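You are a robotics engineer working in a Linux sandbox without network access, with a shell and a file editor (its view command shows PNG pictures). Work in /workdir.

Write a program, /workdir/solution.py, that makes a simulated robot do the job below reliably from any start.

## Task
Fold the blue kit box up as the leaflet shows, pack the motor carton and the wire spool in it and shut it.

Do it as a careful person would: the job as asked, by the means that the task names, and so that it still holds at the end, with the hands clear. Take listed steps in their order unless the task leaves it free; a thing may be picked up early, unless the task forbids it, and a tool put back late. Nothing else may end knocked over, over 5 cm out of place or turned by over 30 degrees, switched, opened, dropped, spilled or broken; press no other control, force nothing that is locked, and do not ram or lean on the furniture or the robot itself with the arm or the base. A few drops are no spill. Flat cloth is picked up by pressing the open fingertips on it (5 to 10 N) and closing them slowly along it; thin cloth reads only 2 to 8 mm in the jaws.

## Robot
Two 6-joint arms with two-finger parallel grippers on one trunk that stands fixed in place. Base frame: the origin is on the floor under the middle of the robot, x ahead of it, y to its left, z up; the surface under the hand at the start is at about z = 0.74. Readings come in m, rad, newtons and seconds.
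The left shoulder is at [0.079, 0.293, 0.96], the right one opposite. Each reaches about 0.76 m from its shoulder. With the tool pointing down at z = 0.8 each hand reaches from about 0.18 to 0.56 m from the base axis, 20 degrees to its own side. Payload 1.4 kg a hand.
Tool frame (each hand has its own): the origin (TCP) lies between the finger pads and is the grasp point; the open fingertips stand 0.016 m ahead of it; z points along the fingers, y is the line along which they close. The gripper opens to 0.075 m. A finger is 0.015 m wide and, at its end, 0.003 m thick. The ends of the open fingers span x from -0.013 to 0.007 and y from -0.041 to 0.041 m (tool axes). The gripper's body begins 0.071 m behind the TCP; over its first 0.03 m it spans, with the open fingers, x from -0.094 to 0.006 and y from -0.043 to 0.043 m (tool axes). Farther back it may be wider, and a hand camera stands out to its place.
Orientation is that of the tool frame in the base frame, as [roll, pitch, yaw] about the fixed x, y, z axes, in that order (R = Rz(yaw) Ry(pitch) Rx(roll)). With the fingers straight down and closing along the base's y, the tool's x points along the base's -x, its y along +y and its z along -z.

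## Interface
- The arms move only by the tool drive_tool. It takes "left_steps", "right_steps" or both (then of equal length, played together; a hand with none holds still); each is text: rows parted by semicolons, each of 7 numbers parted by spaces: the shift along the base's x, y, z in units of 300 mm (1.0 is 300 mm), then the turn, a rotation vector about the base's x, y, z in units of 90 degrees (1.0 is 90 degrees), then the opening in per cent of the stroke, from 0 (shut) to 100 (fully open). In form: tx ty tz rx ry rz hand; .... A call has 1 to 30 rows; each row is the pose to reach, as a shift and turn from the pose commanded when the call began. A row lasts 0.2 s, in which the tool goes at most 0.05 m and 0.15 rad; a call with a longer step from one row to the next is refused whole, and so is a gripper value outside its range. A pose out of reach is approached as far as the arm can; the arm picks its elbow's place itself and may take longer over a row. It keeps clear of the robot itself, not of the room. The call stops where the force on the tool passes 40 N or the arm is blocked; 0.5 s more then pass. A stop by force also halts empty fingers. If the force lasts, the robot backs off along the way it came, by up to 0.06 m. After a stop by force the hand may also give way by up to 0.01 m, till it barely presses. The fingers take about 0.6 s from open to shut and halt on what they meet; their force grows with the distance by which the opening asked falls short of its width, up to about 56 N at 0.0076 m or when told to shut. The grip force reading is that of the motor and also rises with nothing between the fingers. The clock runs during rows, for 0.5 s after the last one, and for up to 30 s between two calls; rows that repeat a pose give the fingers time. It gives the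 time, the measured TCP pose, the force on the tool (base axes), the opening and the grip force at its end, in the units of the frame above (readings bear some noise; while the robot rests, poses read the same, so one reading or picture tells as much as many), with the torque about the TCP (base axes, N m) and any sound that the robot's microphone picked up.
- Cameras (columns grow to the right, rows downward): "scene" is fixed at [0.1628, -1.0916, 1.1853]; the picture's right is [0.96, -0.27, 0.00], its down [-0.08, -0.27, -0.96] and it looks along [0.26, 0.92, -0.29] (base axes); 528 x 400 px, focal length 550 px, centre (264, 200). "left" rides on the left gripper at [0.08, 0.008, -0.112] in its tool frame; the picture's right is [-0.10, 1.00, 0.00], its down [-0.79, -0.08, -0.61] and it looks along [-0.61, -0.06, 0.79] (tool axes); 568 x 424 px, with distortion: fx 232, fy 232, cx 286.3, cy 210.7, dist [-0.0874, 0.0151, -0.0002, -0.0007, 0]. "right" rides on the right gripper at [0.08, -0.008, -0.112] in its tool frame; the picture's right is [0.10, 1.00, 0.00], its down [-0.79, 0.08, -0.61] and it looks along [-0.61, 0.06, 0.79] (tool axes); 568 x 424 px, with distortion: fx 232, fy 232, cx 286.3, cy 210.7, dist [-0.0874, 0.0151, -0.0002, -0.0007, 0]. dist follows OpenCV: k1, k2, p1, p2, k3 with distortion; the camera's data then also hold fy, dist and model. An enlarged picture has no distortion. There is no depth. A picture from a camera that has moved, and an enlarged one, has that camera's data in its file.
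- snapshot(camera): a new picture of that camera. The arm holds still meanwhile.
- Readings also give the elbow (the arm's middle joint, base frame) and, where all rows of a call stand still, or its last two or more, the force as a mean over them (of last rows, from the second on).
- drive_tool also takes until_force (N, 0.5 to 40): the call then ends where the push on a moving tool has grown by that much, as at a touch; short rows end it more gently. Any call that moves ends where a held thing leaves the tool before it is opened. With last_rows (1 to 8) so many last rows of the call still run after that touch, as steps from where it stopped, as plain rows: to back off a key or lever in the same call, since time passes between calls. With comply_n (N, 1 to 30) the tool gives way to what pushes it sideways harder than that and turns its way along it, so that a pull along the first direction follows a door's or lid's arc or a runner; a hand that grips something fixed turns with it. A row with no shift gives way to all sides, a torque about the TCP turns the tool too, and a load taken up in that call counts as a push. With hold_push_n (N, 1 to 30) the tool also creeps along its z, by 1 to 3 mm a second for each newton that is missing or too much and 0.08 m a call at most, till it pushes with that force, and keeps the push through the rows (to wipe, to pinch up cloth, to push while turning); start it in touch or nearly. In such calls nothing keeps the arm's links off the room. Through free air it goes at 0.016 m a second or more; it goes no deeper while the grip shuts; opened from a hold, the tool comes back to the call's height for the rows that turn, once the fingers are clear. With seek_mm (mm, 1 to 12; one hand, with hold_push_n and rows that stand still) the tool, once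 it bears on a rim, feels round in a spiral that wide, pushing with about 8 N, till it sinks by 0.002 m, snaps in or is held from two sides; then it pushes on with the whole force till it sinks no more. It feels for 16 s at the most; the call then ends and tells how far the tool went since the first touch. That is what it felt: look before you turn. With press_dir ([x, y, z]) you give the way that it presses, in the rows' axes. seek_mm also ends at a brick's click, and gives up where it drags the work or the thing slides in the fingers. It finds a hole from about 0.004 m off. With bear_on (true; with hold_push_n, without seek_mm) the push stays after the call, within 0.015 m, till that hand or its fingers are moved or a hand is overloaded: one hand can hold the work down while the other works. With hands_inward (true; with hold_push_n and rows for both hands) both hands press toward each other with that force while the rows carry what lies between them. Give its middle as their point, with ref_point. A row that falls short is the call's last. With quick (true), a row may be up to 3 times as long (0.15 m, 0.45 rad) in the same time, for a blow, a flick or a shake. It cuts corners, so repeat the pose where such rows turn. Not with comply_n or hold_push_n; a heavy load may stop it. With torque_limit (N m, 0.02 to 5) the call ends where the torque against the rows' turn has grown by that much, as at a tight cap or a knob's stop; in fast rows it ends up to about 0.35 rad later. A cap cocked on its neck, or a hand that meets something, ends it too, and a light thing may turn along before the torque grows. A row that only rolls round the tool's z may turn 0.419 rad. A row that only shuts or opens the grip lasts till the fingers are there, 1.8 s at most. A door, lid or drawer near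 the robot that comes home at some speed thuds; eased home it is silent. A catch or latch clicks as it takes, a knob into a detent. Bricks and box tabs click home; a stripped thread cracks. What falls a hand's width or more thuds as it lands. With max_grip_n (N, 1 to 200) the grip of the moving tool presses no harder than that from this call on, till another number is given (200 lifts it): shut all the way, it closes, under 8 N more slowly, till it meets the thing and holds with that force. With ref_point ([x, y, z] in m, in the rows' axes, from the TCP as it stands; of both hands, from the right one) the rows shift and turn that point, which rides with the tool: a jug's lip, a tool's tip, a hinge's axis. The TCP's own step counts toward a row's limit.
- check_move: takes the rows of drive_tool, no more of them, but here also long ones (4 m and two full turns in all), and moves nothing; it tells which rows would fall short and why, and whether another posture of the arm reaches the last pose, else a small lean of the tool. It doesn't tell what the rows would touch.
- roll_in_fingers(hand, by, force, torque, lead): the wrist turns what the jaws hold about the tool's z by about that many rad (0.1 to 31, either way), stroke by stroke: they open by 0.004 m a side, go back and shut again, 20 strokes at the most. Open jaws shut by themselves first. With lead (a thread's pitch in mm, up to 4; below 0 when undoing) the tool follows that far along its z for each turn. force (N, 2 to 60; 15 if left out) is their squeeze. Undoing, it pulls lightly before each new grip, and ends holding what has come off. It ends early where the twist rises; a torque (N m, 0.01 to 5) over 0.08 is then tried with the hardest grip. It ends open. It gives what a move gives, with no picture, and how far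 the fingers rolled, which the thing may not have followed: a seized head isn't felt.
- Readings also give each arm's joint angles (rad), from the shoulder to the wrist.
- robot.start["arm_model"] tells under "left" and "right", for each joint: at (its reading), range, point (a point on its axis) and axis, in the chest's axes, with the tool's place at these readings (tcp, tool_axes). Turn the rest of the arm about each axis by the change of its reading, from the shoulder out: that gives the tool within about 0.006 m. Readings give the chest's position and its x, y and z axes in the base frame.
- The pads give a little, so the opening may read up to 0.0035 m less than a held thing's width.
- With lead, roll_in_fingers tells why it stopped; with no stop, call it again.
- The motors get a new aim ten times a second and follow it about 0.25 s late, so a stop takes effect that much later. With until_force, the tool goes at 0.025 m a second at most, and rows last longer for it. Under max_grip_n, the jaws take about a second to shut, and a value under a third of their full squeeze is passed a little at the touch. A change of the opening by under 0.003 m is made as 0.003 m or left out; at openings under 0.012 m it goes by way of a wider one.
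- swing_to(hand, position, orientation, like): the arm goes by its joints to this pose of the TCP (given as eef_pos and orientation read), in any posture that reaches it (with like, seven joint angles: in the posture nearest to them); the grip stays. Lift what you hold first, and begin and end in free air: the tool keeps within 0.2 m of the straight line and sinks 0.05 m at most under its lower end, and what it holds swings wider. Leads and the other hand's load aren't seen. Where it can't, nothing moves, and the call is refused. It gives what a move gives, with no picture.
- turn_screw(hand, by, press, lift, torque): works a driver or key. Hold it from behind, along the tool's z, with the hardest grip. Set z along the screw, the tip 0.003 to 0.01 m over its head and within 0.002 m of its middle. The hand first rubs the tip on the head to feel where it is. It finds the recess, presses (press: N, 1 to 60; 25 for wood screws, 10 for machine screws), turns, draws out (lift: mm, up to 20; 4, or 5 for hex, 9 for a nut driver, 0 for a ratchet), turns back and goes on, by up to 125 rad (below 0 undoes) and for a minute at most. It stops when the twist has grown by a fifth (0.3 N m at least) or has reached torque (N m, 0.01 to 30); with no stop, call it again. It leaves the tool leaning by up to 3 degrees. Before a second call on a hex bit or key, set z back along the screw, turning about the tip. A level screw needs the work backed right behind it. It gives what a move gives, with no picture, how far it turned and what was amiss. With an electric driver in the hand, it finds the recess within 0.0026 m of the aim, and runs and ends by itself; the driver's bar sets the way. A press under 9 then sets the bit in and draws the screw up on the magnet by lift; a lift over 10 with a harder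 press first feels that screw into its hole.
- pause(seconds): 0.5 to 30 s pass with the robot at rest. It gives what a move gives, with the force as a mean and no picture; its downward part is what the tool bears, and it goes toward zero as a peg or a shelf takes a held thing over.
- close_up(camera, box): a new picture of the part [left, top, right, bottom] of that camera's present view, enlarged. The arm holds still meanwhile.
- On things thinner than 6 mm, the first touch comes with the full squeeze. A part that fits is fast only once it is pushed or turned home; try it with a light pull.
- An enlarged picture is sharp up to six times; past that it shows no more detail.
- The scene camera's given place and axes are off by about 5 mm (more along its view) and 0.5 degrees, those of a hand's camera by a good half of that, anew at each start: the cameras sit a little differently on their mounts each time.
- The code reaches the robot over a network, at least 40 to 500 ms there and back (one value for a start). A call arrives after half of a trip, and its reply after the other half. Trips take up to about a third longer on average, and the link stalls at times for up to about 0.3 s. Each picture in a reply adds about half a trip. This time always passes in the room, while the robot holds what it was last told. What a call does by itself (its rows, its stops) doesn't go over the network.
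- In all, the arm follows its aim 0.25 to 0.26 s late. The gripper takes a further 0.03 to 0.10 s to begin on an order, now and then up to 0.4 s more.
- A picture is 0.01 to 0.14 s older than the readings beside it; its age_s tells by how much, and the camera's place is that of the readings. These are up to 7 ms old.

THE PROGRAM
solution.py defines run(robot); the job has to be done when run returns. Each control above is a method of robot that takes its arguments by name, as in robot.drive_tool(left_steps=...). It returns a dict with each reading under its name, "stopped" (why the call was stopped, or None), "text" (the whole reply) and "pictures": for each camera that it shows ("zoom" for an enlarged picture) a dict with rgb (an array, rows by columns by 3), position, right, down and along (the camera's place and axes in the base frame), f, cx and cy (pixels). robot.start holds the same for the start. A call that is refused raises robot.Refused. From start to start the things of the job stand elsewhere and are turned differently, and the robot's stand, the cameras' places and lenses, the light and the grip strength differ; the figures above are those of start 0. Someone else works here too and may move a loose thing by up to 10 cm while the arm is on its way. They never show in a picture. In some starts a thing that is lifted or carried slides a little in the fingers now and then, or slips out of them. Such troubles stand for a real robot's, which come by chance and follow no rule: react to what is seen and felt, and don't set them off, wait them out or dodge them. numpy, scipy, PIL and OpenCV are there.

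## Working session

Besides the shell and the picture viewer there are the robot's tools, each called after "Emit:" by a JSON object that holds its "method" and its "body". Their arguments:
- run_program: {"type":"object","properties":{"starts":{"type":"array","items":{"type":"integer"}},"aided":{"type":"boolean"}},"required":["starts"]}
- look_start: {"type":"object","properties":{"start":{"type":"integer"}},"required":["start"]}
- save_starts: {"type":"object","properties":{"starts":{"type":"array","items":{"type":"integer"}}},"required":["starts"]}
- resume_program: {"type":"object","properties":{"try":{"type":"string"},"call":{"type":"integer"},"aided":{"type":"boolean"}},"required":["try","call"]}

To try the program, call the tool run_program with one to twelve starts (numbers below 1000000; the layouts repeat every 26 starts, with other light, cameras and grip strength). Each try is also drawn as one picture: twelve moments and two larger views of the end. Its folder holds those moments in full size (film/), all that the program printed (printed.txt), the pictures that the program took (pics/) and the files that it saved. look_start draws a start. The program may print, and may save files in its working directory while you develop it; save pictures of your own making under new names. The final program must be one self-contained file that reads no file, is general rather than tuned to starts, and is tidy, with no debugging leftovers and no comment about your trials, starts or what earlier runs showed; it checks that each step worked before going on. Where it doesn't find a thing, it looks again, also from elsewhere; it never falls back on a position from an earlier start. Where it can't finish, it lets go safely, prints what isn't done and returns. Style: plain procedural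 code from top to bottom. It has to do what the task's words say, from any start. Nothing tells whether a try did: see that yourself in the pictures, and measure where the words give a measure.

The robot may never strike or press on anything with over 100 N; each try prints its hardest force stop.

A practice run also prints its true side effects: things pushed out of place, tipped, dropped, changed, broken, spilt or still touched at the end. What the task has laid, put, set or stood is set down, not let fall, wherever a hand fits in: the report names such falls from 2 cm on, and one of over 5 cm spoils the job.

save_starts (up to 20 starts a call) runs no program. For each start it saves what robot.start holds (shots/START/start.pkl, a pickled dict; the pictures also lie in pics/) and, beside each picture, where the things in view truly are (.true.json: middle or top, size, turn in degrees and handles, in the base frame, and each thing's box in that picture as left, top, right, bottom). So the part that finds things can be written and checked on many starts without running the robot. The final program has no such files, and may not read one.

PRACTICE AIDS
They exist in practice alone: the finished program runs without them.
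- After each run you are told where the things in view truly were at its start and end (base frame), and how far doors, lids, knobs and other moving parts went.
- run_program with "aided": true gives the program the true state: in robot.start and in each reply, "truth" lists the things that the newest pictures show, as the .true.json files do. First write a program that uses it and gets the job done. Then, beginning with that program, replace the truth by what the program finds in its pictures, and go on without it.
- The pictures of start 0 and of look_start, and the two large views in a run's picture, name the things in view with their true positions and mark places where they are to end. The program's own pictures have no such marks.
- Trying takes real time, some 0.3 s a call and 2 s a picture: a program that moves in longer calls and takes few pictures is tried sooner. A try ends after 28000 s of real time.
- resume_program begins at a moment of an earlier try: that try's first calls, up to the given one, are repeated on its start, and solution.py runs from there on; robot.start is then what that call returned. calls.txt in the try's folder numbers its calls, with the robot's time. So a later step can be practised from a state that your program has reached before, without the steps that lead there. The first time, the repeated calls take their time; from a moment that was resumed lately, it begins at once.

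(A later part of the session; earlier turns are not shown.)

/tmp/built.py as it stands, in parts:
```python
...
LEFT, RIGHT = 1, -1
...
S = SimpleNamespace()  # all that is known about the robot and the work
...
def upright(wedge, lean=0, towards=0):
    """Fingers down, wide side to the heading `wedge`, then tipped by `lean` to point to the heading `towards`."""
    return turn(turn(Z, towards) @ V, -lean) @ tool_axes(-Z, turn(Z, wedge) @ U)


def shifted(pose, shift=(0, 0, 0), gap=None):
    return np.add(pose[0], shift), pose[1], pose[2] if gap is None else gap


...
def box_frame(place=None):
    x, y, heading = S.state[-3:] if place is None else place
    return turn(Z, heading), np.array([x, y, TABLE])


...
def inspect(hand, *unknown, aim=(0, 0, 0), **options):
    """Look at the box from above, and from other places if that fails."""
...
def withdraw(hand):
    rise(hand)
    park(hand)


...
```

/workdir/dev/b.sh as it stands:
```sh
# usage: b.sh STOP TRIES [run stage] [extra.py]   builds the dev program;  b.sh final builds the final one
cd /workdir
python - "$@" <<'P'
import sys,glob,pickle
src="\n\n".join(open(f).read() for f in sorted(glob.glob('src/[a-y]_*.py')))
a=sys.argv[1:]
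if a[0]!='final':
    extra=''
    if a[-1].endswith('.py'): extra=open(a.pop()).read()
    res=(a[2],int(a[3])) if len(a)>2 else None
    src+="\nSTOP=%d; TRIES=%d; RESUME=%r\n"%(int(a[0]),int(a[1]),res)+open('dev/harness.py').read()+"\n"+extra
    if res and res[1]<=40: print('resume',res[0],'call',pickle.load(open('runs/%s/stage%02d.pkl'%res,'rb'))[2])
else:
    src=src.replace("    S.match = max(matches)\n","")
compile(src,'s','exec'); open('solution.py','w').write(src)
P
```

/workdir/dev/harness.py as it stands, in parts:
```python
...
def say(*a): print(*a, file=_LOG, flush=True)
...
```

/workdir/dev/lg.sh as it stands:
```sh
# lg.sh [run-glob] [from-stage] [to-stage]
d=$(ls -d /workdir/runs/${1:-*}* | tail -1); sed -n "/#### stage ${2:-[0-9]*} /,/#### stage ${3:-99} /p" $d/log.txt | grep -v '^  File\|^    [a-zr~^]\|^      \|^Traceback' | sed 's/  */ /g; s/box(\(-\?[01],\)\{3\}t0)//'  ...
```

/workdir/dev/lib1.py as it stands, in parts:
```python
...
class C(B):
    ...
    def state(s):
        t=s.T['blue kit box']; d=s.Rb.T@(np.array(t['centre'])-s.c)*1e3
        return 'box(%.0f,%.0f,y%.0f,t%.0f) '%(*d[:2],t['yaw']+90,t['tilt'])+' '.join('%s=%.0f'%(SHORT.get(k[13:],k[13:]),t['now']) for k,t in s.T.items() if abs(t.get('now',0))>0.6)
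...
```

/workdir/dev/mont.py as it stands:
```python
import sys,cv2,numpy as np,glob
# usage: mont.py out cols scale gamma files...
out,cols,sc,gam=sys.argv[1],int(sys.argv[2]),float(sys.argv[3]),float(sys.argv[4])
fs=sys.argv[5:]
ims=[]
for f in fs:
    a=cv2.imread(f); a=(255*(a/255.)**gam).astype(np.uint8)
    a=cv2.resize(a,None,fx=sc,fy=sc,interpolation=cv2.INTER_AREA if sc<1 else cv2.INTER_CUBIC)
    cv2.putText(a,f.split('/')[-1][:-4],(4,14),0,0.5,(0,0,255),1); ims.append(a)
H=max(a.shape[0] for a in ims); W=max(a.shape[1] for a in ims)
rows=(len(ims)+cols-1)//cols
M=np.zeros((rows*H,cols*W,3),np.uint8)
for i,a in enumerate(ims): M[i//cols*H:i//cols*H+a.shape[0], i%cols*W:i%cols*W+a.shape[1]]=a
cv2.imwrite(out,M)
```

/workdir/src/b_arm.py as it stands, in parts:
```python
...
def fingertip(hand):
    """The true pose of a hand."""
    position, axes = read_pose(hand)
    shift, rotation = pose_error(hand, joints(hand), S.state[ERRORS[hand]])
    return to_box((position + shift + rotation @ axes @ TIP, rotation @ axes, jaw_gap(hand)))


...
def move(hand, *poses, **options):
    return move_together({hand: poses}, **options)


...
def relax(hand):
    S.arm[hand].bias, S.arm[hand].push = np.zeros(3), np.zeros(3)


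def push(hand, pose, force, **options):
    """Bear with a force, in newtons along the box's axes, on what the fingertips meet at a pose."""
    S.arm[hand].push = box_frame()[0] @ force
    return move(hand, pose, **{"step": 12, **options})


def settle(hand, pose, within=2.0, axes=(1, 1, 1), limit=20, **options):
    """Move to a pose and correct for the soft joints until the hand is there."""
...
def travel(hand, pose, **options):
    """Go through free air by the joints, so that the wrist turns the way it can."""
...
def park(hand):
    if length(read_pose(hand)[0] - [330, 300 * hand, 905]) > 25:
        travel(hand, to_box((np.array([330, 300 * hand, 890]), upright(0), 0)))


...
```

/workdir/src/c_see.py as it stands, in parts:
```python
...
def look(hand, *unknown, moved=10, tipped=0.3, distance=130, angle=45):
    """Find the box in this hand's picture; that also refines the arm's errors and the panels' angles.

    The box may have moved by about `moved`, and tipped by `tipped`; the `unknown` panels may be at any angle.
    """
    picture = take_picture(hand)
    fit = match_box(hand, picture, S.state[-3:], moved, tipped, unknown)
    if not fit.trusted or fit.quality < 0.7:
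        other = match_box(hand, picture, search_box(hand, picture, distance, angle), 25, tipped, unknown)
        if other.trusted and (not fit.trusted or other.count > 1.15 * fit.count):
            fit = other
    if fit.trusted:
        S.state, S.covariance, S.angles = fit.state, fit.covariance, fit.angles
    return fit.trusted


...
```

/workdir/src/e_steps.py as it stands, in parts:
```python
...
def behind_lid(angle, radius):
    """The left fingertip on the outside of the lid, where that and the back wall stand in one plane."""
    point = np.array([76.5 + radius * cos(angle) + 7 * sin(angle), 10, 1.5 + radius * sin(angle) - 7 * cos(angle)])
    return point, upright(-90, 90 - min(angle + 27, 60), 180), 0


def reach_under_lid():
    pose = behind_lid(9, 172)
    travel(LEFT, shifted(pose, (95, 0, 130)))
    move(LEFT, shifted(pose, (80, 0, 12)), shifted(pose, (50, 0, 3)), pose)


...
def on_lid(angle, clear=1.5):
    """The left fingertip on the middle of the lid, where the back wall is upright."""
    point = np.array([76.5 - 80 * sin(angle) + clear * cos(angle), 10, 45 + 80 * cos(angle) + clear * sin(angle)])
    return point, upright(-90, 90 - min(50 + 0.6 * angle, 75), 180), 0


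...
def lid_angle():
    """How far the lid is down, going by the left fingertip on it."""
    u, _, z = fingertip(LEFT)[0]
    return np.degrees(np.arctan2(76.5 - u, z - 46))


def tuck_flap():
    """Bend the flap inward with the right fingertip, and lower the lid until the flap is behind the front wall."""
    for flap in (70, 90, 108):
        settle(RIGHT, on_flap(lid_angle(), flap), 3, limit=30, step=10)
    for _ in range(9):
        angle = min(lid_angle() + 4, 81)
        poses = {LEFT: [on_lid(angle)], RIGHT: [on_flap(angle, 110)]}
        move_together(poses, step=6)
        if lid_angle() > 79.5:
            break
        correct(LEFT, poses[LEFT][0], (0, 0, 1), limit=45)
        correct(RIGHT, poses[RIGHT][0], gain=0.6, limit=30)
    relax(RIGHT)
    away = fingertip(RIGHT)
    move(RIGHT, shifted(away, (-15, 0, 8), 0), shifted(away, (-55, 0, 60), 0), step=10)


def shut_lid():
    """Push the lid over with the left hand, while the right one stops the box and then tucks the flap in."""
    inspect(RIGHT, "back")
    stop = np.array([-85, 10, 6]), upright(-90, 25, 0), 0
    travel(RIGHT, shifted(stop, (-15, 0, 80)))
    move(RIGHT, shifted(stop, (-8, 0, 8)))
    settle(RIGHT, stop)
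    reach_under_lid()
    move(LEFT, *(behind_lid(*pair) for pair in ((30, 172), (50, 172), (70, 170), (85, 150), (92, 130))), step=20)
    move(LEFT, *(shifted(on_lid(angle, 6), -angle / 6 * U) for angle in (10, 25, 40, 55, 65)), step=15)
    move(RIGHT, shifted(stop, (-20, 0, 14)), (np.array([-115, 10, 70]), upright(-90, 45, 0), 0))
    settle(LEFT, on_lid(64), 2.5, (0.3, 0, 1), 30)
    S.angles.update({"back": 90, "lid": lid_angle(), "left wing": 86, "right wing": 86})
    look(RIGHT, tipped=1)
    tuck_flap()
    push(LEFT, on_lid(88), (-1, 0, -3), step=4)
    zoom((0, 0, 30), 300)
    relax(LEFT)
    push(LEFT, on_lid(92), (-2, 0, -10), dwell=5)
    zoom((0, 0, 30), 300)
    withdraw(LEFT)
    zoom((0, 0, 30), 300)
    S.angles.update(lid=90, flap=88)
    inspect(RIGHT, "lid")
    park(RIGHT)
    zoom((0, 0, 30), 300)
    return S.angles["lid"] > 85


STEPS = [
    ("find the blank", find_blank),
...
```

```bash
cd /workdir && sh dev/lg.sh; d=$(ls -d runs/* | tail -1); python dev/mont.py /tmp/m.png 3 0.8 0.8 $(ls $d/pics/*.png | tail -6)
```

```text
#### stage 24 shut the lid call 505 time 879.8 real 0
 506 r travel -68 83 106 > -67 84 105 box(-1,2,0,t0) 
LOOK 507 r 284/0.83 ok [431. -57.2 102.8] err [ 1.5 0.3 -0.5] top 80/74 in 99/104 flap 86/79 bk 13/13 cpu0.6
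 508 r travel -100 10 86 > -98 11 88 box(0,2,0,t0) 
 509 r -93 10 14 > -96 7 16 F-1,0,1 g0 box(0,2,0,t0) 
 510 r -85 10 6 > -86 8 9 F-0,-1,0 g0 box(0,2,0,t0) 
 511 r -85 10 6 > -85 11 5 b1,2,-3 F0,-0,1 g0 box(0,2,0,t0) 
 512 l travel 342 10 151 > 342 10 153 box(0,2,0,t0) 
 513 l 247 10 21 > 249 9 21 F2,-3,-2 g0 box(0,2,0,t0) 
 514 l 79 10 132 > 84 11 132 F3,2,0 g0 box(-6,-0,0,t0) bk=78 lid=10 
 515 l -4 10 84 > 4 9 88 F5,1,1 g0 box(-7,0,0,t0) bk=91 wL=87 lid=56 beR=91 wR=87 
 516 r -115 10 70 > -110 12 68 b1,2,-3 F2,6,1 g0 box(-7,0,0,t0) 
 517 l 5 10 81 > 3 7 86 F-5,-5,2 g0 box(-9,-1,0,t0) lid=59 
 518 l 5 10 81 > 2 8 81 b1,0,-4 F-2,-2,1 g0 box(-9,-1,0,t0) lid=62 
LOOK 519 r 60/0.50? 16/0.06? FAILED [431. -57.2 102.8] err [-2.5 8.3 -0.5] top 80/74 in 99/104 flap 86/79 cpu0.4
 520 r -70 10 95 > -74 11 89 b1,2,-3 F-2,-2,0 g0 box(-9,-1,0,t0) flap=83 
 521 r -70 10 95 > -70 11 93 b5,1,3 F-1,-1,0 g0 box(-9,-1,0,t0) flap=87 
 522 r -65 10 90 > -66 11 89 b5,1,3 F-3,-3,0 g0 box(-9,-1,0,t0) flap=100 
 523 r -59 10 87 > -62 11 86 b5,1,3 F-2,0,-0 g0 box(-9,-1,0,t0) flap=111 
 524 l 3 10 76 > 2 8 81 b1,0,-4 F-3,-3,2 g0 box(-9,-1,0,t0) beR=90 
 524 r -61 10 77 > -62 9 83 b5,1,3 F-2,-0,1 g0 box(-9,-1,0,t0) 
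 525 l 2 10 75 > 3 8 78 b1,0,-9 F2,2,3 g0 box(-9,-1,0,t0) bk=88 lid=66 
 525 r -61 10 77 > -62 9 77 b6,1,-0 F-1,0,1 g0 box(-9,-1,0,t0) 
 526 l 1 10 73 > 2 8 73 b1,0,-11 F2,-0,3 g0 box(-9,-1,0,t0) bk=86 lid=72 
 526 r -62 10 72 > -62 10 72 b6,2,-0 F-2,-1,2 g0 box(-9,-1,0,t0) 
 527 l 0 10 68 > 1 8 68 b1,0,-11 F3,1,3 g0 box(-7,0,0,t0) beL=91 lid=77 
 527 r -64 10 64 > -63 10 64 b6,2,-0 F-2,1,0 g0 box(-7,0,0,t0) 
 528 l -1 10 64 > -0 9 64 b1,0,-11 F2,1,1 g0 box(-7,0,0,t0) beL=89 lid=80 
 528 r -65 10 58 > -63 11 57 b6,2,0 F-1,0,-1 g0 box(-7,0,0,t0) 
 529 l -2 10 60 > -1 9 61 b1,0,-11 F4,3,2 g0 box(-7,0,0,t0) flap=108 lid=82 
 529 r -66 10 54 > -66 11 52 b5,2,1 F-2,-4,-2 g0 box(-7,0,0,t0) 
 530 l -2 10 59 > -1 9 61 b1,0,-13 F1,0,4 g0 box(-7,0,0,t0) 
 530 r -66 10 53 > -65 11 52 b4,1,2 F-2,1,-1 g0 box(-7,0,0,t0) 
 531 l -2 10 59 > -1 9 60 b1,0,-14 F0,0,3 g0 box(-7,0,0,t0) 
 531 r -66 10 53 > -66 11 52 b4,0,3 F-1,2,-0 g0 box(-7,0,0,t0) 
 532 r -121 11 112 > -117 12 110 F0,1,0 g0 box(-7,0,0,t0) flap=90 
 533 l -3 10 49 > -5 8 43 b1,0,-14 F2,0,4 g0 box(-7,0,0,t0) flap=86 bk=88 lid=94 
 535 l -4 10 44 > -4 8 42 F3,2,10 g0 box(-8,-1,0,t0) 
 537 l -4 8 85 > -4 7 81 F2,2,0 g0 box(-8,-1,0,t0) 
 538 l travel 371 19 150 > 370 17 150 box(-8,-1,0,t0) 
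 540 r travel -68 83 106 > -67 83 105 box(-8,-1,0,t0) 
LOOK 541 r 196/0.81 ok [432.7 -65.1 102.8] err [-0.8 -0.5 -0.5] top 80/74 in 99/104 lid 96/94 cpu0.4
 542 r travel -206 152 150 > -203 152 148  
#### end 25 call 543 time 937.1 real 33
```

View /tmp/m.png

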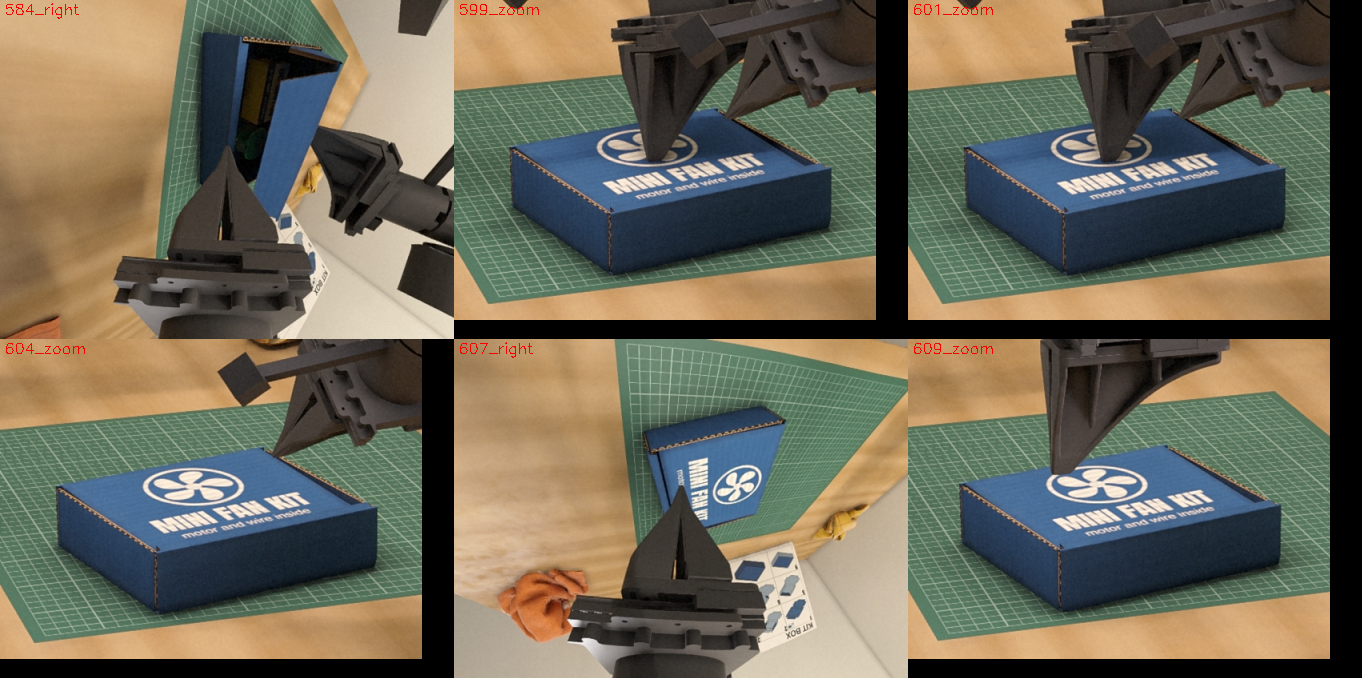

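```bash
cd /workdir && nproc && python - <<'E'
import pickle,sys,numpy as np
s=open('src/e_steps.py').read()
a=s.index('def shut_lid():'); b=s.index('STEPS = [')
new='''def lid_is_shut():
    """Tell whether the picture shows a shut box or one that has sprung open."""
    fits = []
    for back, lid, flap in ((90, 92, 87), (52, 46, 80)):
        S.angles.update(back=back, lid=lid, flap=flap)
        inspect(RIGHT, "lid")
        fits.append((S.matched, dict(S.angles)))
    S.angles = max(fits, key=lambda fit: fit[0])[1]
    return S.angles["back"] > 80 and S.angles["lid"] > 86


def shut_lid():
    """Push the lid over with the left hand, while the right one stops the box and then tucks the flap in."""
    inspect(RIGHT, "back")
    stop = np.array([-85, 10, 6]), upright(-90, 25, 0), 0
    travel(RIGHT, shifted(stop, (-15, 0, 80)))
    move(RIGHT, shifted(stop, (-8, 0, 8)))
    settle(RIGHT, stop)
    reach_under_lid()
    move(LEFT, *(behind_lid(*pair) for pair in ((30, 172), (50, 172), (70, 170), (85, 150), (92, 130))), step=20)
    move(LEFT, *(shifted(on_lid(angle, 6), -angle / 6 * U) for angle in (10, 25, 40, 55, 65)), step=15)
    say('   stop finger', fingertip(RIGHT)[0])
    S.state[-3:-1] += (fingertip(RIGHT)[0][0] + 81) * box_frame()[0][:2, 0]
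    move(RIGHT, shifted(stop, (-15, 0, 14)), (np.array([-115, 10, 70]), upright(-90, 45, 0), 0))
    settle(LEFT, on_lid(64), 2.5, (0.3, 0, 1), 30)
    tuck_flap()
    push(LEFT, on_lid(88), (-1, 0, -3), step=4)
    relax(LEFT)
    push(LEFT, on_lid(92), (-2, 0, -8), dwell=5)
    withdraw(LEFT)
    shut = lid_is_shut()
    park(RIGHT)
    return shut


'''
s=s[:a]+new+s[b:]
s=s.replace("lid_angle() > 79.5","lid_angle() > 78.5")
open('src/e_steps.py','w').write(s)
s=open('src/c_see.py').read()
s=s.replace("S.state, S.covariance, S.angles = fit.state, fit.covariance, fit.angles","S.state, S.covariance, S.angles, S.matched = fit.state, fit.covariance, fit.angles, fit.count")
open('src/c_see.py','w').write(s)
E
sh dev/b.sh 25 2
```

```text
2
```

Emit:
{"method": "run_program", "body": {"starts": [0,1,2,3,8,15], "aided": true}}

```text
start 0: the program ran to its end; ended at 752 s after 448 calls; force stops 0; side effects: none; picture: runs/083_start0/film.png
truly, at the start (base frame, m): blue kit box middle [0.377, 0.044, 0.741], turned -71.0 degrees; motor carton middle [0.4, 0.309, 0.754], turned -112.0 degrees; blue kit box inside top [0.379, 0.044, 0.743], turned -71.0 degrees; wire spool middle [0.428, -0.218, 0.753], turned -105.0 degrees; blue kit box right front ear middle [0.318, -0.091, 0.741], turned to -0.0 degrees (shut 90.0, open 0.0); blue kit box left side middle [0.341, 0.146, 0.741], turned to 0.0 degrees (shut 90.0, open 0.0); blue kit box left back ear middle [0.433, 0.178, 0.741], turned to 0.0 degrees (shut 90.0, open 0.0); blue kit box right side middle [0.413, -0.058, 0.741], turned to 0.0 degrees (shut 90.0, open 0.0); blue kit box front wall middle [0.285, 0.011, 0.741], turned to -0.0 degrees (shut 90.0, open 0.0); blue kit box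 wall top middle [0.261, 0.003, 0.741], turned to -0.0 degrees (shut 90.0, open 0.0); blue kit box inner wall middle [0.238, -0.005, 0.741], turned to 0.0 degrees (shut 90.0, open 0.0); blue kit box left front ear middle [0.247, 0.112, 0.741], turned to -0.0 degrees (shut 90.0, open 0.0); blue kit box back wall middle [0.47, 0.076, 0.741], turned to -0.0 degrees (shut 90.0, open 0.0); blue kit box left lid wing middle [0.528, 0.201, 0.741], turned to 0.0 degrees (shut 90.0, open 0.0); blue kit box right back ear middle [0.505, -0.026, 0.741], turned to 0.0 degrees (shut 90.0, open 0.0); blue kit box lid middle [0.558, 0.107, 0.741], turned to 0.0 degrees (shut 90.0, open 0.0)
truly, at the end (base frame, m): blue kit box middle [0.409, 0.015, 0.742], turned -1.0 degrees; motor carton middle [0.456, 0.401, 0.754], turned -164.0 degrees; blue kit box inside top [0.409, 0.017, 0.743], turned -1.0 degrees; wire spool middle [0.459, -0.372, 0.753], turned -128.0 degrees; blue kit box lid flap middle [0.413, 0.295, 0.742], turned to 0.3 degrees (shut 90.0, open 0.0); blue kit box left lid wing middle [0.314, 0.211, 0.742], turned to 1.0 degrees (shut 90.0, open 0.0); blue kit box lid middle [0.412, 0.207, 0.742], turned to -0.0 degrees (shut 90.0, open 0.0); blue kit box left back ear middle [0.319, 0.114, 0.763], turned to -8.5 degrees (shut 90.0, open 0.0); blue kit box wall top middle [0.407, -0.089, 0.778], turned to 34.6 degrees (shut 90.0, open 0.0); blue kit box right lid wing middle [0.51, 0.208, 0.742], turned to 0.4 degrees (shut 90.0, open 0.0); blue kit box back wall middle [0.41, 0.114, 0.742], turned to 0.0 degrees (shut 90.0, open 0.0); blue kit box inner wall middle [0.407, -0.07, 0.789], turned to 72.7 degrees (shut 90.0, open 0.0); blue kit box front wall middle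 [0.407, -0.075, 0.758], turned to 50.3 degrees (shut 90.0, open 0.0); blue kit box left front ear middle [0.347, -0.058, 0.765], turned to 87.4 degrees (shut 90.0, open 0.0); blue kit box right back ear middle [0.501, 0.111, 0.763], turned to -5.9 degrees (shut 90.0, open 0.0); blue kit box left side middle [0.321, 0.017, 0.763], turned to 86.2 degrees (shut 90.0, open 0.0)
truly, parts that move: blue kit box right front ear turns from 90 (shut) to 0 (open) degrees: -0 at the start, -18.7 to 158.2 on the way, 86.3 at the end; blue kit box left side turns from 90 (shut) to 0 (open) degrees: 0 at the start, -0.1 to 146.4 on the way, 86.2 at the end; blue kit box left back ear turns from 90 (shut) to 0 (open) degrees: 0 at the start, -23.8 to 0.2 on the way, -8.5 at the end; blue kit box right side turns from 90 (shut) to 0 (open) degrees: 0 at the start, 0 to 144.6 on the way, 85.2 at the end; blue kit box front wall turns from 90 (shut) to 0 (open) degrees: -0 at the start, -0 to 90.7 on the way, 50.3 at the end; blue kit box wall top turns from 90 (shut) to 0 (open) degrees: -0 at the start, -0 to 61.1 on the way, 34.6 at the end; blue kit box inner wall turns from 90 (shut) to 0 (open) degrees: 0 at the start, 0 to 127.6 on the way, 72.7 at the end; blue kit box left front ear turns from 90 (shut) to 0 (open) degrees: -0 at the start, -23.4 to 159.4 on the way, 87.4 at the end
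stage 13 Unfinished('dev limit')
FAILED stage 13 roll the front wall over and lock it call 448
end 13 calls 448 retries ['13 x3']

start 1: the program ran to its end; ended at 1105 s after 548 calls; force stops 0; side effects: none; picture: runs/083_start1/film.png
truly, at the start (base frame, m): blue kit box middle [0.402, 0.103, 0.741], turned -92.0 degrees; motor carton middle [0.411, 0.32, 0.754], turned 168.0 degrees; blue kit box inside top [0.404, 0.103, 0.743], turned -92.0 degrees; wire spool middle [0.464, -0.167, 0.753], turned -125.0 degrees; blue kit box left front ear middle [0.305, 0.213, 0.741], turned to -0.0 degrees (shut 90.0, open 0.0); blue kit box left side middle [0.405, 0.211, 0.741], turned to 0.0 degrees (shut 90.0, open 0.0); blue kit box front wall middle [0.304, 0.105, 0.741], turned to -0.0 degrees (shut 90.0, open 0.0); blue kit box wall top middle [0.279, 0.106, 0.741], turned to -0.0 degrees (shut 90.0, open 0.0); blue kit box inner wall middle [0.254, 0.107, 0.741], turned to -0.0 degrees (shut 90.0, open 0.0); blue kit box left back ear middle [0.503, 0.208, 0.741], turned to 0.0 degrees (shut 90.0, open 0.0); blue kit box back wall middle [0.5, 0.1, 0.741], turned to -0.0 degrees (shut 90.0, open 0.0); blue kit box right front ear middle [0.299, -0.002, 0.741], turned to -0.0 degrees (shut 90.0, open 0.0); blue kit box right side middle [0.399, -0.006, 0.741], turned to 0.0 degrees (shut 90.0, open 0.0); blue kit box left lid wing middle [0.599, 0.195, 0.741], turned to 0.0 degrees (shut 90.0, open 0.0); blue kit box right back ear middle [0.497, -0.008, 0.741], turned to 0.0 degrees (shut 90.0, open 0.0); blue kit box lid middle [0.593, 0.097, 0.741], turned to 0.0 degrees (shut 90.0, open 0.0)
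truly, at the end (base frame, m): blue kit box middle [0.465, -0.112, 0.741], turned 14.0 degrees; motor carton middle [0.428, -0.107, 0.757], turned -165.0 degrees; blue kit box inside top [0.464, -0.11, 0.743], turned 14.0 degrees; wire spool middle [0.498, -0.105, 0.756], turned -127.0 degrees; blue kit box left lid wing middle [0.352, -0.022, 0.849], turned to 71.9 degrees (shut 90.0, open 0.0); blue kit box left side middle [0.38, -0.133, 0.763], turned to 88.1 degrees (shut 90.0, open 0.0); blue kit box left back ear middle [0.386, -0.059, 0.764], turned to 96.3 degrees (shut 90.0, open 0.0); blue kit box lid flap middle [0.431, 0.02, 0.917], turned to 80.0 degrees (shut 90.0, open 0.0); blue kit box lid middle [0.433, 0.013, 0.841], turned to 23.2 degrees (shut 90.0, open 0.0); blue kit box wall top middle [0.483, -0.183, 0.786], turned to 73.6 degrees (shut 90.0, open 0.0); blue kit box inner wall middle [0.482, -0.179, 0.765], turned to 105.1 degrees (shut 90.0, open 0.0); blue kit box back wall middle [0.442, -0.024, 0.758], turned to 48.0 degrees (shut 90.0, open 0.0); blue kit box front wall middle [0.484, -0.186, 0.763], turned to 89.6 degrees (shut 90.0, open 0.0); blue kit box right lid wing middle [0.517, 0.019, 0.849], turned to 84.7 degrees (shut 90.0, open 0.0); blue kit box right back ear middle [0.507, -0.025, 0.764], turned to 88.3 degrees (shut 90.0, open 0.0); blue kit box right side middle [0.549, -0.09, 0.763], turned to 88.5 degrees (shut 90.0, open 0.0)
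truly, parts that move: blue kit box left front ear turns from 90 (shut) to 0 (open) degrees: -0 at the start, -24.6 to 158.6 on the way, 89.9 at the end; blue kit box left side turns from 90 (shut) to 0 (open) degrees: 0 at the start, -0.1 to 147.1 on the way, 88.1 at the end; blue kit box front wall turns from 90 (shut) to 0 (open) degrees: -0 at the start, -0 to 90.8 on the way, 89.6 at the end; blue kit box wall top turns from 90 (shut) to 0 (open) degrees: -0 at the start, -0 to 81.1 on the way, 73.6 at the end; blue kit box inner wall turns from 90 (shut) to 0 (open) degrees: -0 at the start, -0 to 131.3 on the way, 105.1 at the end; blue kit box left back ear turns from 90 (shut) to 0 (open) degrees: 0 at the start, -25 to 164.7 on the way, 96.3 at the end; blue kit box back wall turns from 90 (shut) to 0 (open) degrees: -0 at the start, -7.1 to 91 on the way, 48 at the end; blue kit box right front ear turns from 90 (shut) to 0 (open) degrees: -0 at the start, -25 to 158.3 on the way, 89.6 at the end
stage 24 Unfinished('the box is not to be seen')
FAILED stage 24 shut the lid call 548
end 24 calls 548 retries []

start 2: the program ran to its end; ended at 435 s after 271 calls; force stops 5, the hardest at 40 N; side effects: none; picture: runs/083_start2/film.png
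truly, at the start (base frame, m): blue kit box middle [0.418, -0.084, 0.741], turned -60.0 degrees; motor carton middle [0.46, 0.253, 0.754], turned 131.0 degrees; blue kit box inside top [0.42, -0.084, 0.743], turned -60.0 degrees; wire spool middle [0.447, -0.269, 0.753], turned -72.0 degrees; blue kit box right front ear middle [0.385, -0.228, 0.741], turned to -0.0 degrees (shut 90.0, open 0.0); blue kit box front wall middle [0.333, -0.133, 0.741], turned to -0.0 degrees (shut 90.0, open 0.0); blue kit box wall top middle [0.311, -0.146, 0.741], turned to -0.0 degrees (shut 90.0, open 0.0); blue kit box inner wall middle [0.29, -0.158, 0.741], turned to 0.0 degrees (shut 90.0, open 0.0); blue kit box right side middle [0.472, -0.178, 0.741], turned to 0.0 degrees (shut 90.0, open 0.0); blue kit box left front ear middle [0.277, -0.041, 0.741], turned to -0.0 degrees (shut 90.0, open 0.0); blue kit box right back ear middle [0.557, -0.129, 0.741], turned to 0.0 degrees (shut 90.0, open 0.0); blue kit box back wall middle [0.503, -0.035, 0.741], turned to -0.0 degrees (shut 90.0, open 0.0); blue kit box left side middle [0.364, 0.009, 0.741], turned to 0.0 degrees (shut 90.0, open 0.0); blue kit box left back ear middle [0.449, 0.058, 0.741], turned to 0.0 degrees (shut 90.0, open 0.0); blue kit box right lid wing middle [0.635, -0.073, 0.741], turned to 0.0 degrees (shut 90.0, open 0.0); blue kit box lid middle [0.584, 0.011, 0.741], turned to 0.0 degrees (shut 90.0, open 0.0)
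truly, at the end (base frame, m): blue kit box middle [0.449, -0.017, 0.742], turned -86.0 degrees; motor carton middle [0.46, 0.405, 0.754], turned -164.0 degrees; blue kit box inside top [0.45, -0.017, 0.743], turned -86.0 degrees; wire spool middle [0.463, -0.371, 0.753], turned -81.0 degrees; blue kit box right front ear middle [0.355, -0.121, 0.76], turned to -7.7 degrees (shut 90.0, open 0.0); blue kit box right side middle [0.455, -0.111, 0.762], turned to 68.3 degrees (shut 90.0, open 0.0); blue kit box left front ear middle [0.343, 0.068, 0.763], turned to -6.8 degrees (shut 90.0, open 0.0); blue kit box left side middle [0.443, 0.071, 0.763], turned to 85.0 degrees (shut 90.0, open 0.0); blue kit box right back ear middle [0.552, -0.108, 0.76], turned to -8.5 degrees (shut 90.0, open 0.0); blue kit box wall top middle [0.326, -0.025, 0.742], turned to 0.2 degrees (shut 90.0, open 0.0); blue kit box front wall middle [0.351, -0.023, 0.742], turned to 0.3 degrees (shut 90.0, open 0.0); blue kit box inner wall middle [0.301, -0.026, 0.742], turned to 0.0 degrees (shut 90.0, open 0.0); blue kit box left back ear middle [0.54, 0.08, 0.763], turned to -7.1 degrees (shut 90.0, open 0.0); blue kit box back wall middle [0.547, -0.011, 0.742], turned to -0.1 degrees (shut 90.0, open 0.0); blue kit box right lid wing middle [0.649, -0.103, 0.742], turned to 1.0 degrees (shut 90.0, open 0.0); blue kit box left lid wing middle [0.636, 0.093, 0.742], turned to 1.3 degrees (shut 90.0, open 0.0)
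truly, parts that move: blue kit box right front ear turns from 90 (shut) to 0 (open) degrees: -0 at the start, -21.1 to 0.1 on the way, -7.7 at the end; blue kit box front wall turns from 90 (shut) to 0 (open) degrees: -0 at the start, -0 to 1.4 on the way, 0.3 at the end; blue kit box wall top turns from 90 (shut) to 0 (open) degrees: -0 at the start, -0 to 0.2 on the way, 0.2 at the end; blue kit box inner wall turns from 90 (shut) to 0 (open) degrees: 0 at the start, 0 to 0 on the way, 0 at the end; blue kit box right side turns from 90 (shut) to 0 (open) degrees: 0 at the start, 0 to 145.5 on the way, 68.3 at the end; blue kit box left front ear turns from 90 (shut) to 0 (open) degrees: -0 at the start, -20.3 to 1 on the way, -6.8 at the end; blue kit box right back ear turns from 90 (shut) to 0 (open) degrees: 0 at the start, -21.4 to 0 on the way, -8.5 at the end; blue kit box back wall turns from 90 (shut) to 0 (open) degrees: -0 at the start, -0.9 to 4.6 on the way, -0.1 at the end
stage 9 Unfinished('dev limit')
FAILED stage 9 fold the left front ear in call 271
end 9 calls 271 retries ['3 x2', '9 x3']

start 3: the program ran to its end; ended at 780 s after 430 calls; force stops 0; side effects: none; picture: runs/083_start3/film.png
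truly, at the start (base frame, m): blue kit box middle [0.382, -0.135, 0.741], turned -82.0 degrees; motor carton middle [0.416, 0.169, 0.754], turned -121.0 degrees; blue kit box inside top [0.384, -0.135, 0.743], turned -82.0 degrees; wire spool middle [0.396, -0.321, 0.753], turned -82.0 degrees; blue kit box right front ear middle [0.299, -0.257, 0.741], turned to -0.0 degrees (shut 90.0, open 0.0); blue kit box right side middle [0.398, -0.242, 0.741], turned to 0.0 degrees (shut 90.0, open 0.0); blue kit box right back ear middle [0.495, -0.228, 0.741], turned to 0.0 degrees (shut 90.0, open 0.0); blue kit box front wall middle [0.285, -0.149, 0.741], turned to -0.0 degrees (shut 90.0, open 0.0); blue kit box wall top middle [0.26, -0.153, 0.741], turned to -0.0 degrees (shut 90.0, open 0.0); blue kit box inner wall middle [0.236, -0.157, 0.741], turned to 0.0 degrees (shut 90.0, open 0.0); blue kit box back wall middle [0.48, -0.121, 0.741], turned to -0.0 degrees (shut 90.0, open 0.0); blue kit box right lid wing middle [0.589, -0.204, 0.741], turned to 0.0 degrees (shut 90.0, open 0.0); blue kit box left front ear middle [0.267, -0.043, 0.741], turned to -0.0 degrees (shut 90.0, open 0.0); blue kit box left side middle [0.367, -0.028, 0.741], turned to 0.0 degrees (shut 90.0, open 0.0); blue kit box lid middle [0.572, -0.108, 0.741], turned to 0.0 degrees (shut 90.0, open 0.0); blue kit box left back ear middle [0.463, -0.014, 0.741], turned to 0.0 degrees (shut 90.0, open 0.0)
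truly, at the end (base frame, m): blue kit box middle [0.433, -0.058, 0.741], turned 12.0 degrees; motor carton middle [0.451, 0.398, 0.754], turned -165.0 degrees; blue kit box inside top [0.433, -0.056, 0.743], turned 12.0 degrees; wire spool middle [0.451, -0.377, 0.753], turned -84.0 degrees; blue kit box lid flap middle [0.382, 0.175, 0.864], turned to 1.0 degrees (shut 90.0, open 0.0); blue kit box lid middle [0.397, 0.106, 0.81], turned to 0.8 degrees (shut 90.0, open 0.0); blue kit box left lid wing middle [0.301, 0.087, 0.812], turned to 1.0 degrees (shut 90.0, open 0.0); blue kit box wall top middle [0.449, -0.13, 0.785], turned to 75.8 degrees (shut 90.0, open 0.0); blue kit box right lid wing middle [0.493, 0.129, 0.812], turned to 0.8 degrees (shut 90.0, open 0.0); blue kit box front wall middle [0.449, -0.133, 0.763], turned to 89.5 degrees (shut 90.0, open 0.0); blue kit box inner wall middle [0.448, -0.126, 0.765], turned to 102.9 degrees (shut 90.0, open 0.0); blue kit box left side middle [0.349, -0.076, 0.763], turned to 91.6 degrees (shut 90.0, open 0.0); blue kit box back wall middle [0.413, 0.034, 0.754], turned to 36.5 degrees (shut 90.0, open 0.0); blue kit box left back ear middle [0.358, -0.002, 0.762], turned to 96.2 degrees (shut 90.0, open 0.0); blue kit box right back ear middle [0.478, 0.029, 0.763], turned to 85.2 degrees (shut 90.0, open 0.0); blue kit box right side middle [0.518, -0.039, 0.763], turned to 88.6 degrees (shut 90.0, open 0.0)
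truly, parts that move: blue kit box right front ear turns from 90 (shut) to 0 (open) degrees: -0 at the start, -20.9 to 158.3 on the way, 89.5 at the end; blue kit box right side turns from 90 (shut) to 0 (open) degrees: 0 at the start, -0.1 to 145.4 on the way, 88.6 at the end; blue kit box right back ear turns from 90 (shut) to 0 (open) degrees: 0 at the start, -21.3 to 146.3 on the way, 85.2 at the end; blue kit box front wall turns from 90 (shut) to 0 (open) degrees: -0 at the start, -0 to 90.7 on the way, 89.5 at the end; blue kit box wall top turns from 90 (shut) to 0 (open) degrees: -0 at the start, -0 to 79.9 on the way, 75.8 at the end; blue kit box inner wall turns from 90 (shut) to 0 (open) degrees: 0 at the start, 0 to 129.4 on the way, 102.9 at the end; blue kit box back wall turns from 90 (shut) to 0 (open) degrees: -0 at the start, -7.1 to 90.6 on the way, 36.5 at the end; blue kit box right lid wing turns from 90 (shut) to 0 (open) degrees: 0 at the start, 0 to 1 on the way, 0.8 at the end
stage 17 Unfinished('dev limit')
FAILED stage 17 fold the left wing call 430
end 17 calls 430 retries ['3 x2', '17 x3']

start 8: the program ran to its end; ended at 126 s after 88 calls; force stops 0; side effects: none; picture: runs/083_start8/film.png
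truly, at the start (base frame, m): blue kit box middle [0.482, -0.099, 0.741], turned -141.0 degrees; motor carton middle [0.49, 0.163, 0.754], turned 26.0 degrees; blue kit box inside top [0.483, -0.101, 0.743], turned -141.0 degrees; wire spool middle [0.468, -0.373, 0.753], turned -86.0 degrees; blue kit box right lid wing middle [0.528, -0.312, 0.741], turned to 0.0 degrees (shut 90.0, open 0.0); duster middle [0.692, 0.35, 0.76], its own corners [[0.741, 0.378, 0.746], [0.785, 0.305, 0.741], [0.693, 0.376, 0.78], [0.64, 0.427, 0.741]], 20% lying open; blue kit box right back ear middle [0.46, -0.243, 0.741], turned to 0.0 degrees (shut 90.0, open 0.0)
truly, at the end (base frame, m): blue kit box middle [0.4, -0.015, 0.742], turned -105.0 degrees; motor carton middle [0.456, 0.394, 0.754], turned 15.0 degrees; blue kit box inside top [0.401, -0.015, 0.743], turned -105.0 degrees; wire spool middle [0.468, -0.373, 0.753], turned -86.0 degrees; blue kit box right side middle [0.371, -0.119, 0.742], turned to -0.0 degrees (shut 90.0, open 0.0); blue kit box left front ear middle [0.332, 0.116, 0.742], turned to 0.0 degrees (shut 90.0, open 0.0); blue kit box right back ear middle [0.465, -0.144, 0.742], turned to 0.0 degrees (shut 90.0, open 0.0); blue kit box right front ear middle [0.274, -0.092, 0.742], turned to 0.2 degrees (shut 90.0, open 0.0); blue kit box left side middle [0.429, 0.09, 0.742], turned to 0.0 degrees (shut 90.0, open 0.0); blue kit box right lid wing middle [0.561, -0.161, 0.742], turned to 0.0 degrees (shut 90.0, open 0.0); blue kit box inner wall middle [0.258, 0.025, 0.742], turned to 0.0 degrees (shut 90.0, open 0.0); blue kit box wall top middle [0.281, 0.018, 0.742], turned to -0.0 degrees (shut 90.0, open 0.0); blue kit box front wall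 middle [0.305, 0.012, 0.742], turned to 0.1 degrees (shut 90.0, open 0.0); blue kit box left back ear middle [0.523, 0.064, 0.742], turned to 0.0 degrees (shut 90.0, open 0.0); blue kit box back wall middle [0.495, -0.041, 0.742], turned to -0.0 degrees (shut 90.0, open 0.0); blue kit box lid middle [0.584, -0.065, 0.742], turned to 0.0 degrees (shut 90.0, open 0.0)
truly, parts that move: blue kit box right lid wing turns from 90 (shut) to 0 (open) degrees: 0 at the start, 0 to 0 on the way, 0 at the end; blue kit box right back ear turns from 90 (shut) to 0 (open) degrees: 0 at the start, 0 to 0 on the way, 0 at the end; blue kit box inner wall turns from 90 (shut) to 0 (open) degrees: 0 at the start, 0 to 0 on the way, 0 at the end; blue kit box left front ear turns from 90 (shut) to 0 (open) degrees: -0 at the start, -0 to 0.1 on the way, 0 at the end; blue kit box wall top turns from 90 (shut) to 0 (open) degrees: -0 at the start, -0 to -0 on the way, -0 at the end; blue kit box front wall turns from 90 (shut) to 0 (open) degrees: -0 at the start, -0 to 0.1 on the way, 0.1 at the end; blue kit box right front ear turns from 90 (shut) to 0 (open) degrees: -0 at the start, -0 to 0.2 on the way, 0.2 at the end; blue kit box left side turns from 90 (shut) to 0 (open) degrees: 0 at the start, 0 to 0.1 on the way, 0 at the end
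stage 3 Unfinished('dev limit')
FAILED stage 3 lay the blank straight call 88
end 3 calls 88 retries ['3 x3']

start 15: the program ran to its end; ended at 158 s after 102 calls; force stops 0; side effects: none; picture: runs/083_start15/film.png
truly, at the start (base frame, m): blue kit box middle [0.453, 0.041, 0.741], turned -35.0 degrees; motor carton middle [0.408, 0.286, 0.754], turned 135.0 degrees; blue kit box inside top [0.454, 0.042, 0.743], turned -35.0 degrees; wire spool middle [0.408, -0.208, 0.753], turned -125.0 degrees; blue kit box inner wall middle [0.368, -0.08, 0.741], turned to 0.0 degrees (shut 90.0, open 0.0); blue kit box wall top middle [0.382, -0.06, 0.741], turned to -0.0 degrees (shut 90.0, open 0.0); blue kit box left back ear middle [0.421, 0.183, 0.741], turned to 0.0 degrees (shut 90.0, open 0.0); blue kit box front wall middle [0.396, -0.04, 0.741], turned to -0.0 degrees (shut 90.0, open 0.0); blue kit box left side middle [0.365, 0.103, 0.741], turned to 0.0 degrees (shut 90.0, open 0.0); blue kit box left front ear middle [0.307, 0.021, 0.741], turned to -0.0 degrees (shut 90.0, open 0.0); blue kit box right front ear middle [0.483, -0.104, 0.741], turned to -0.0 degrees (shut 90.0, open 0.0); blue kit box left lid wing middle [0.485, 0.256, 0.741], turned to 0.0 degrees (shut 90.0, open 0.0); blue kit box back wall middle [0.51, 0.121, 0.741], turned to -0.0 degrees (shut 90.0, open 0.0); blue kit box lid middle [0.563, 0.197, 0.741], turned to 0.0 degrees (shut 90.0, open 0.0); blue kit box right side middle [0.541, -0.022, 0.741], turned to 0.0 degrees (shut 90.0, open 0.0); blue kit box right back ear middle [0.597, 0.058, 0.741], turned to 0.0 degrees (shut 90.0, open 0.0)
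truly, at the end (base frame, m): blue kit box middle [0.419, 0.018, 0.742], turned -73.0 degrees; motor carton middle [0.459, 0.407, 0.754], turned -164.0 degrees; blue kit box inside top [0.42, 0.018, 0.743], turned -73.0 degrees; wire spool middle [0.465, -0.366, 0.753], turned -148.0 degrees; blue kit box right front ear middle [0.355, -0.115, 0.742], turned to 0.0 degrees (shut 90.0, open 0.0); blue kit box left side middle [0.387, 0.121, 0.742], turned to -0.1 degrees (shut 90.0, open 0.0); blue kit box left back ear middle [0.48, 0.15, 0.742], turned to 0.0 degrees (shut 90.0, open 0.0); blue kit box left front ear middle [0.291, 0.091, 0.742], turned to 0.2 degrees (shut 90.0, open 0.0); blue kit box right side middle [0.451, -0.085, 0.742], turned to 0.0 degrees (shut 90.0, open 0.0); blue kit box inner wall middle [0.278, -0.026, 0.742], turned to -0.0 degrees (shut 90.0, open 0.0); blue kit box wall top middle [0.301, -0.019, 0.742], turned to 0.0 degrees (shut 90.0, open 0.0); blue kit box left lid wing middle [0.575, 0.169, 0.742], turned to 0.0 degrees (shut 90.0, open 0.0); blue kit box front wall middle [0.325, -0.011, 0.742], turned to 0.1 degrees (shut 90.0, open 0.0); blue kit box right back ear middle [0.544, -0.056, 0.742], turned to 0.1 degrees (shut 90.0, open 0.0); blue kit box back wall middle [0.512, 0.047, 0.742], turned to -0.0 degrees (shut 90.0, open 0.0); blue kit box lid middle [0.601, 0.075, 0.742], turned to 0.0 degrees (shut 90.0, open 0.0)
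truly, parts that move: blue kit box inner wall turns from 90 (shut) to 0 (open) degrees: 0 at the start, 0 to 0 on the way, -0 at the end; blue kit box wall top turns from 90 (shut) to 0 (open) degrees: -0 at the start, -0 to -0 on the way, 0 at the end; blue kit box left back ear turns from 90 (shut) to 0 (open) degrees: 0 at the start, 0 to 0 on the way, 0 at the end; blue kit box front wall turns from 90 (shut) to 0 (open) degrees: -0 at the start, -0 to 0.1 on the way, 0.1 at the end; blue kit box left side turns from 90 (shut) to 0 (open) degrees: 0 at the start, -0.1 to 0 on the way, -0.1 at the end; blue kit box left front ear turns from 90 (shut) to 0 (open) degrees: -0 at the start, -0 to 0.2 on the way, 0.2 at the end; blue kit box right front ear turns from 90 (shut) to 0 (open) degrees: -0 at the start, -0.1 to 0.1 on the way, 0 at the end; blue kit box left lid wing turns from 90 (shut) to 0 (open) degrees: 0 at the start, 0 to 0 on the way, 0 at the end
stage 3 Unfinished('dev limit')
FAILED stage 3 lay the blank straight call 102
end 3 calls 102 retries ['3 x3']
```

```bash
cd /workdir; ls runs | tail -6
```

```text
083_start0
083_start1
083_start15
083_start2
083_start3
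083_start8
```

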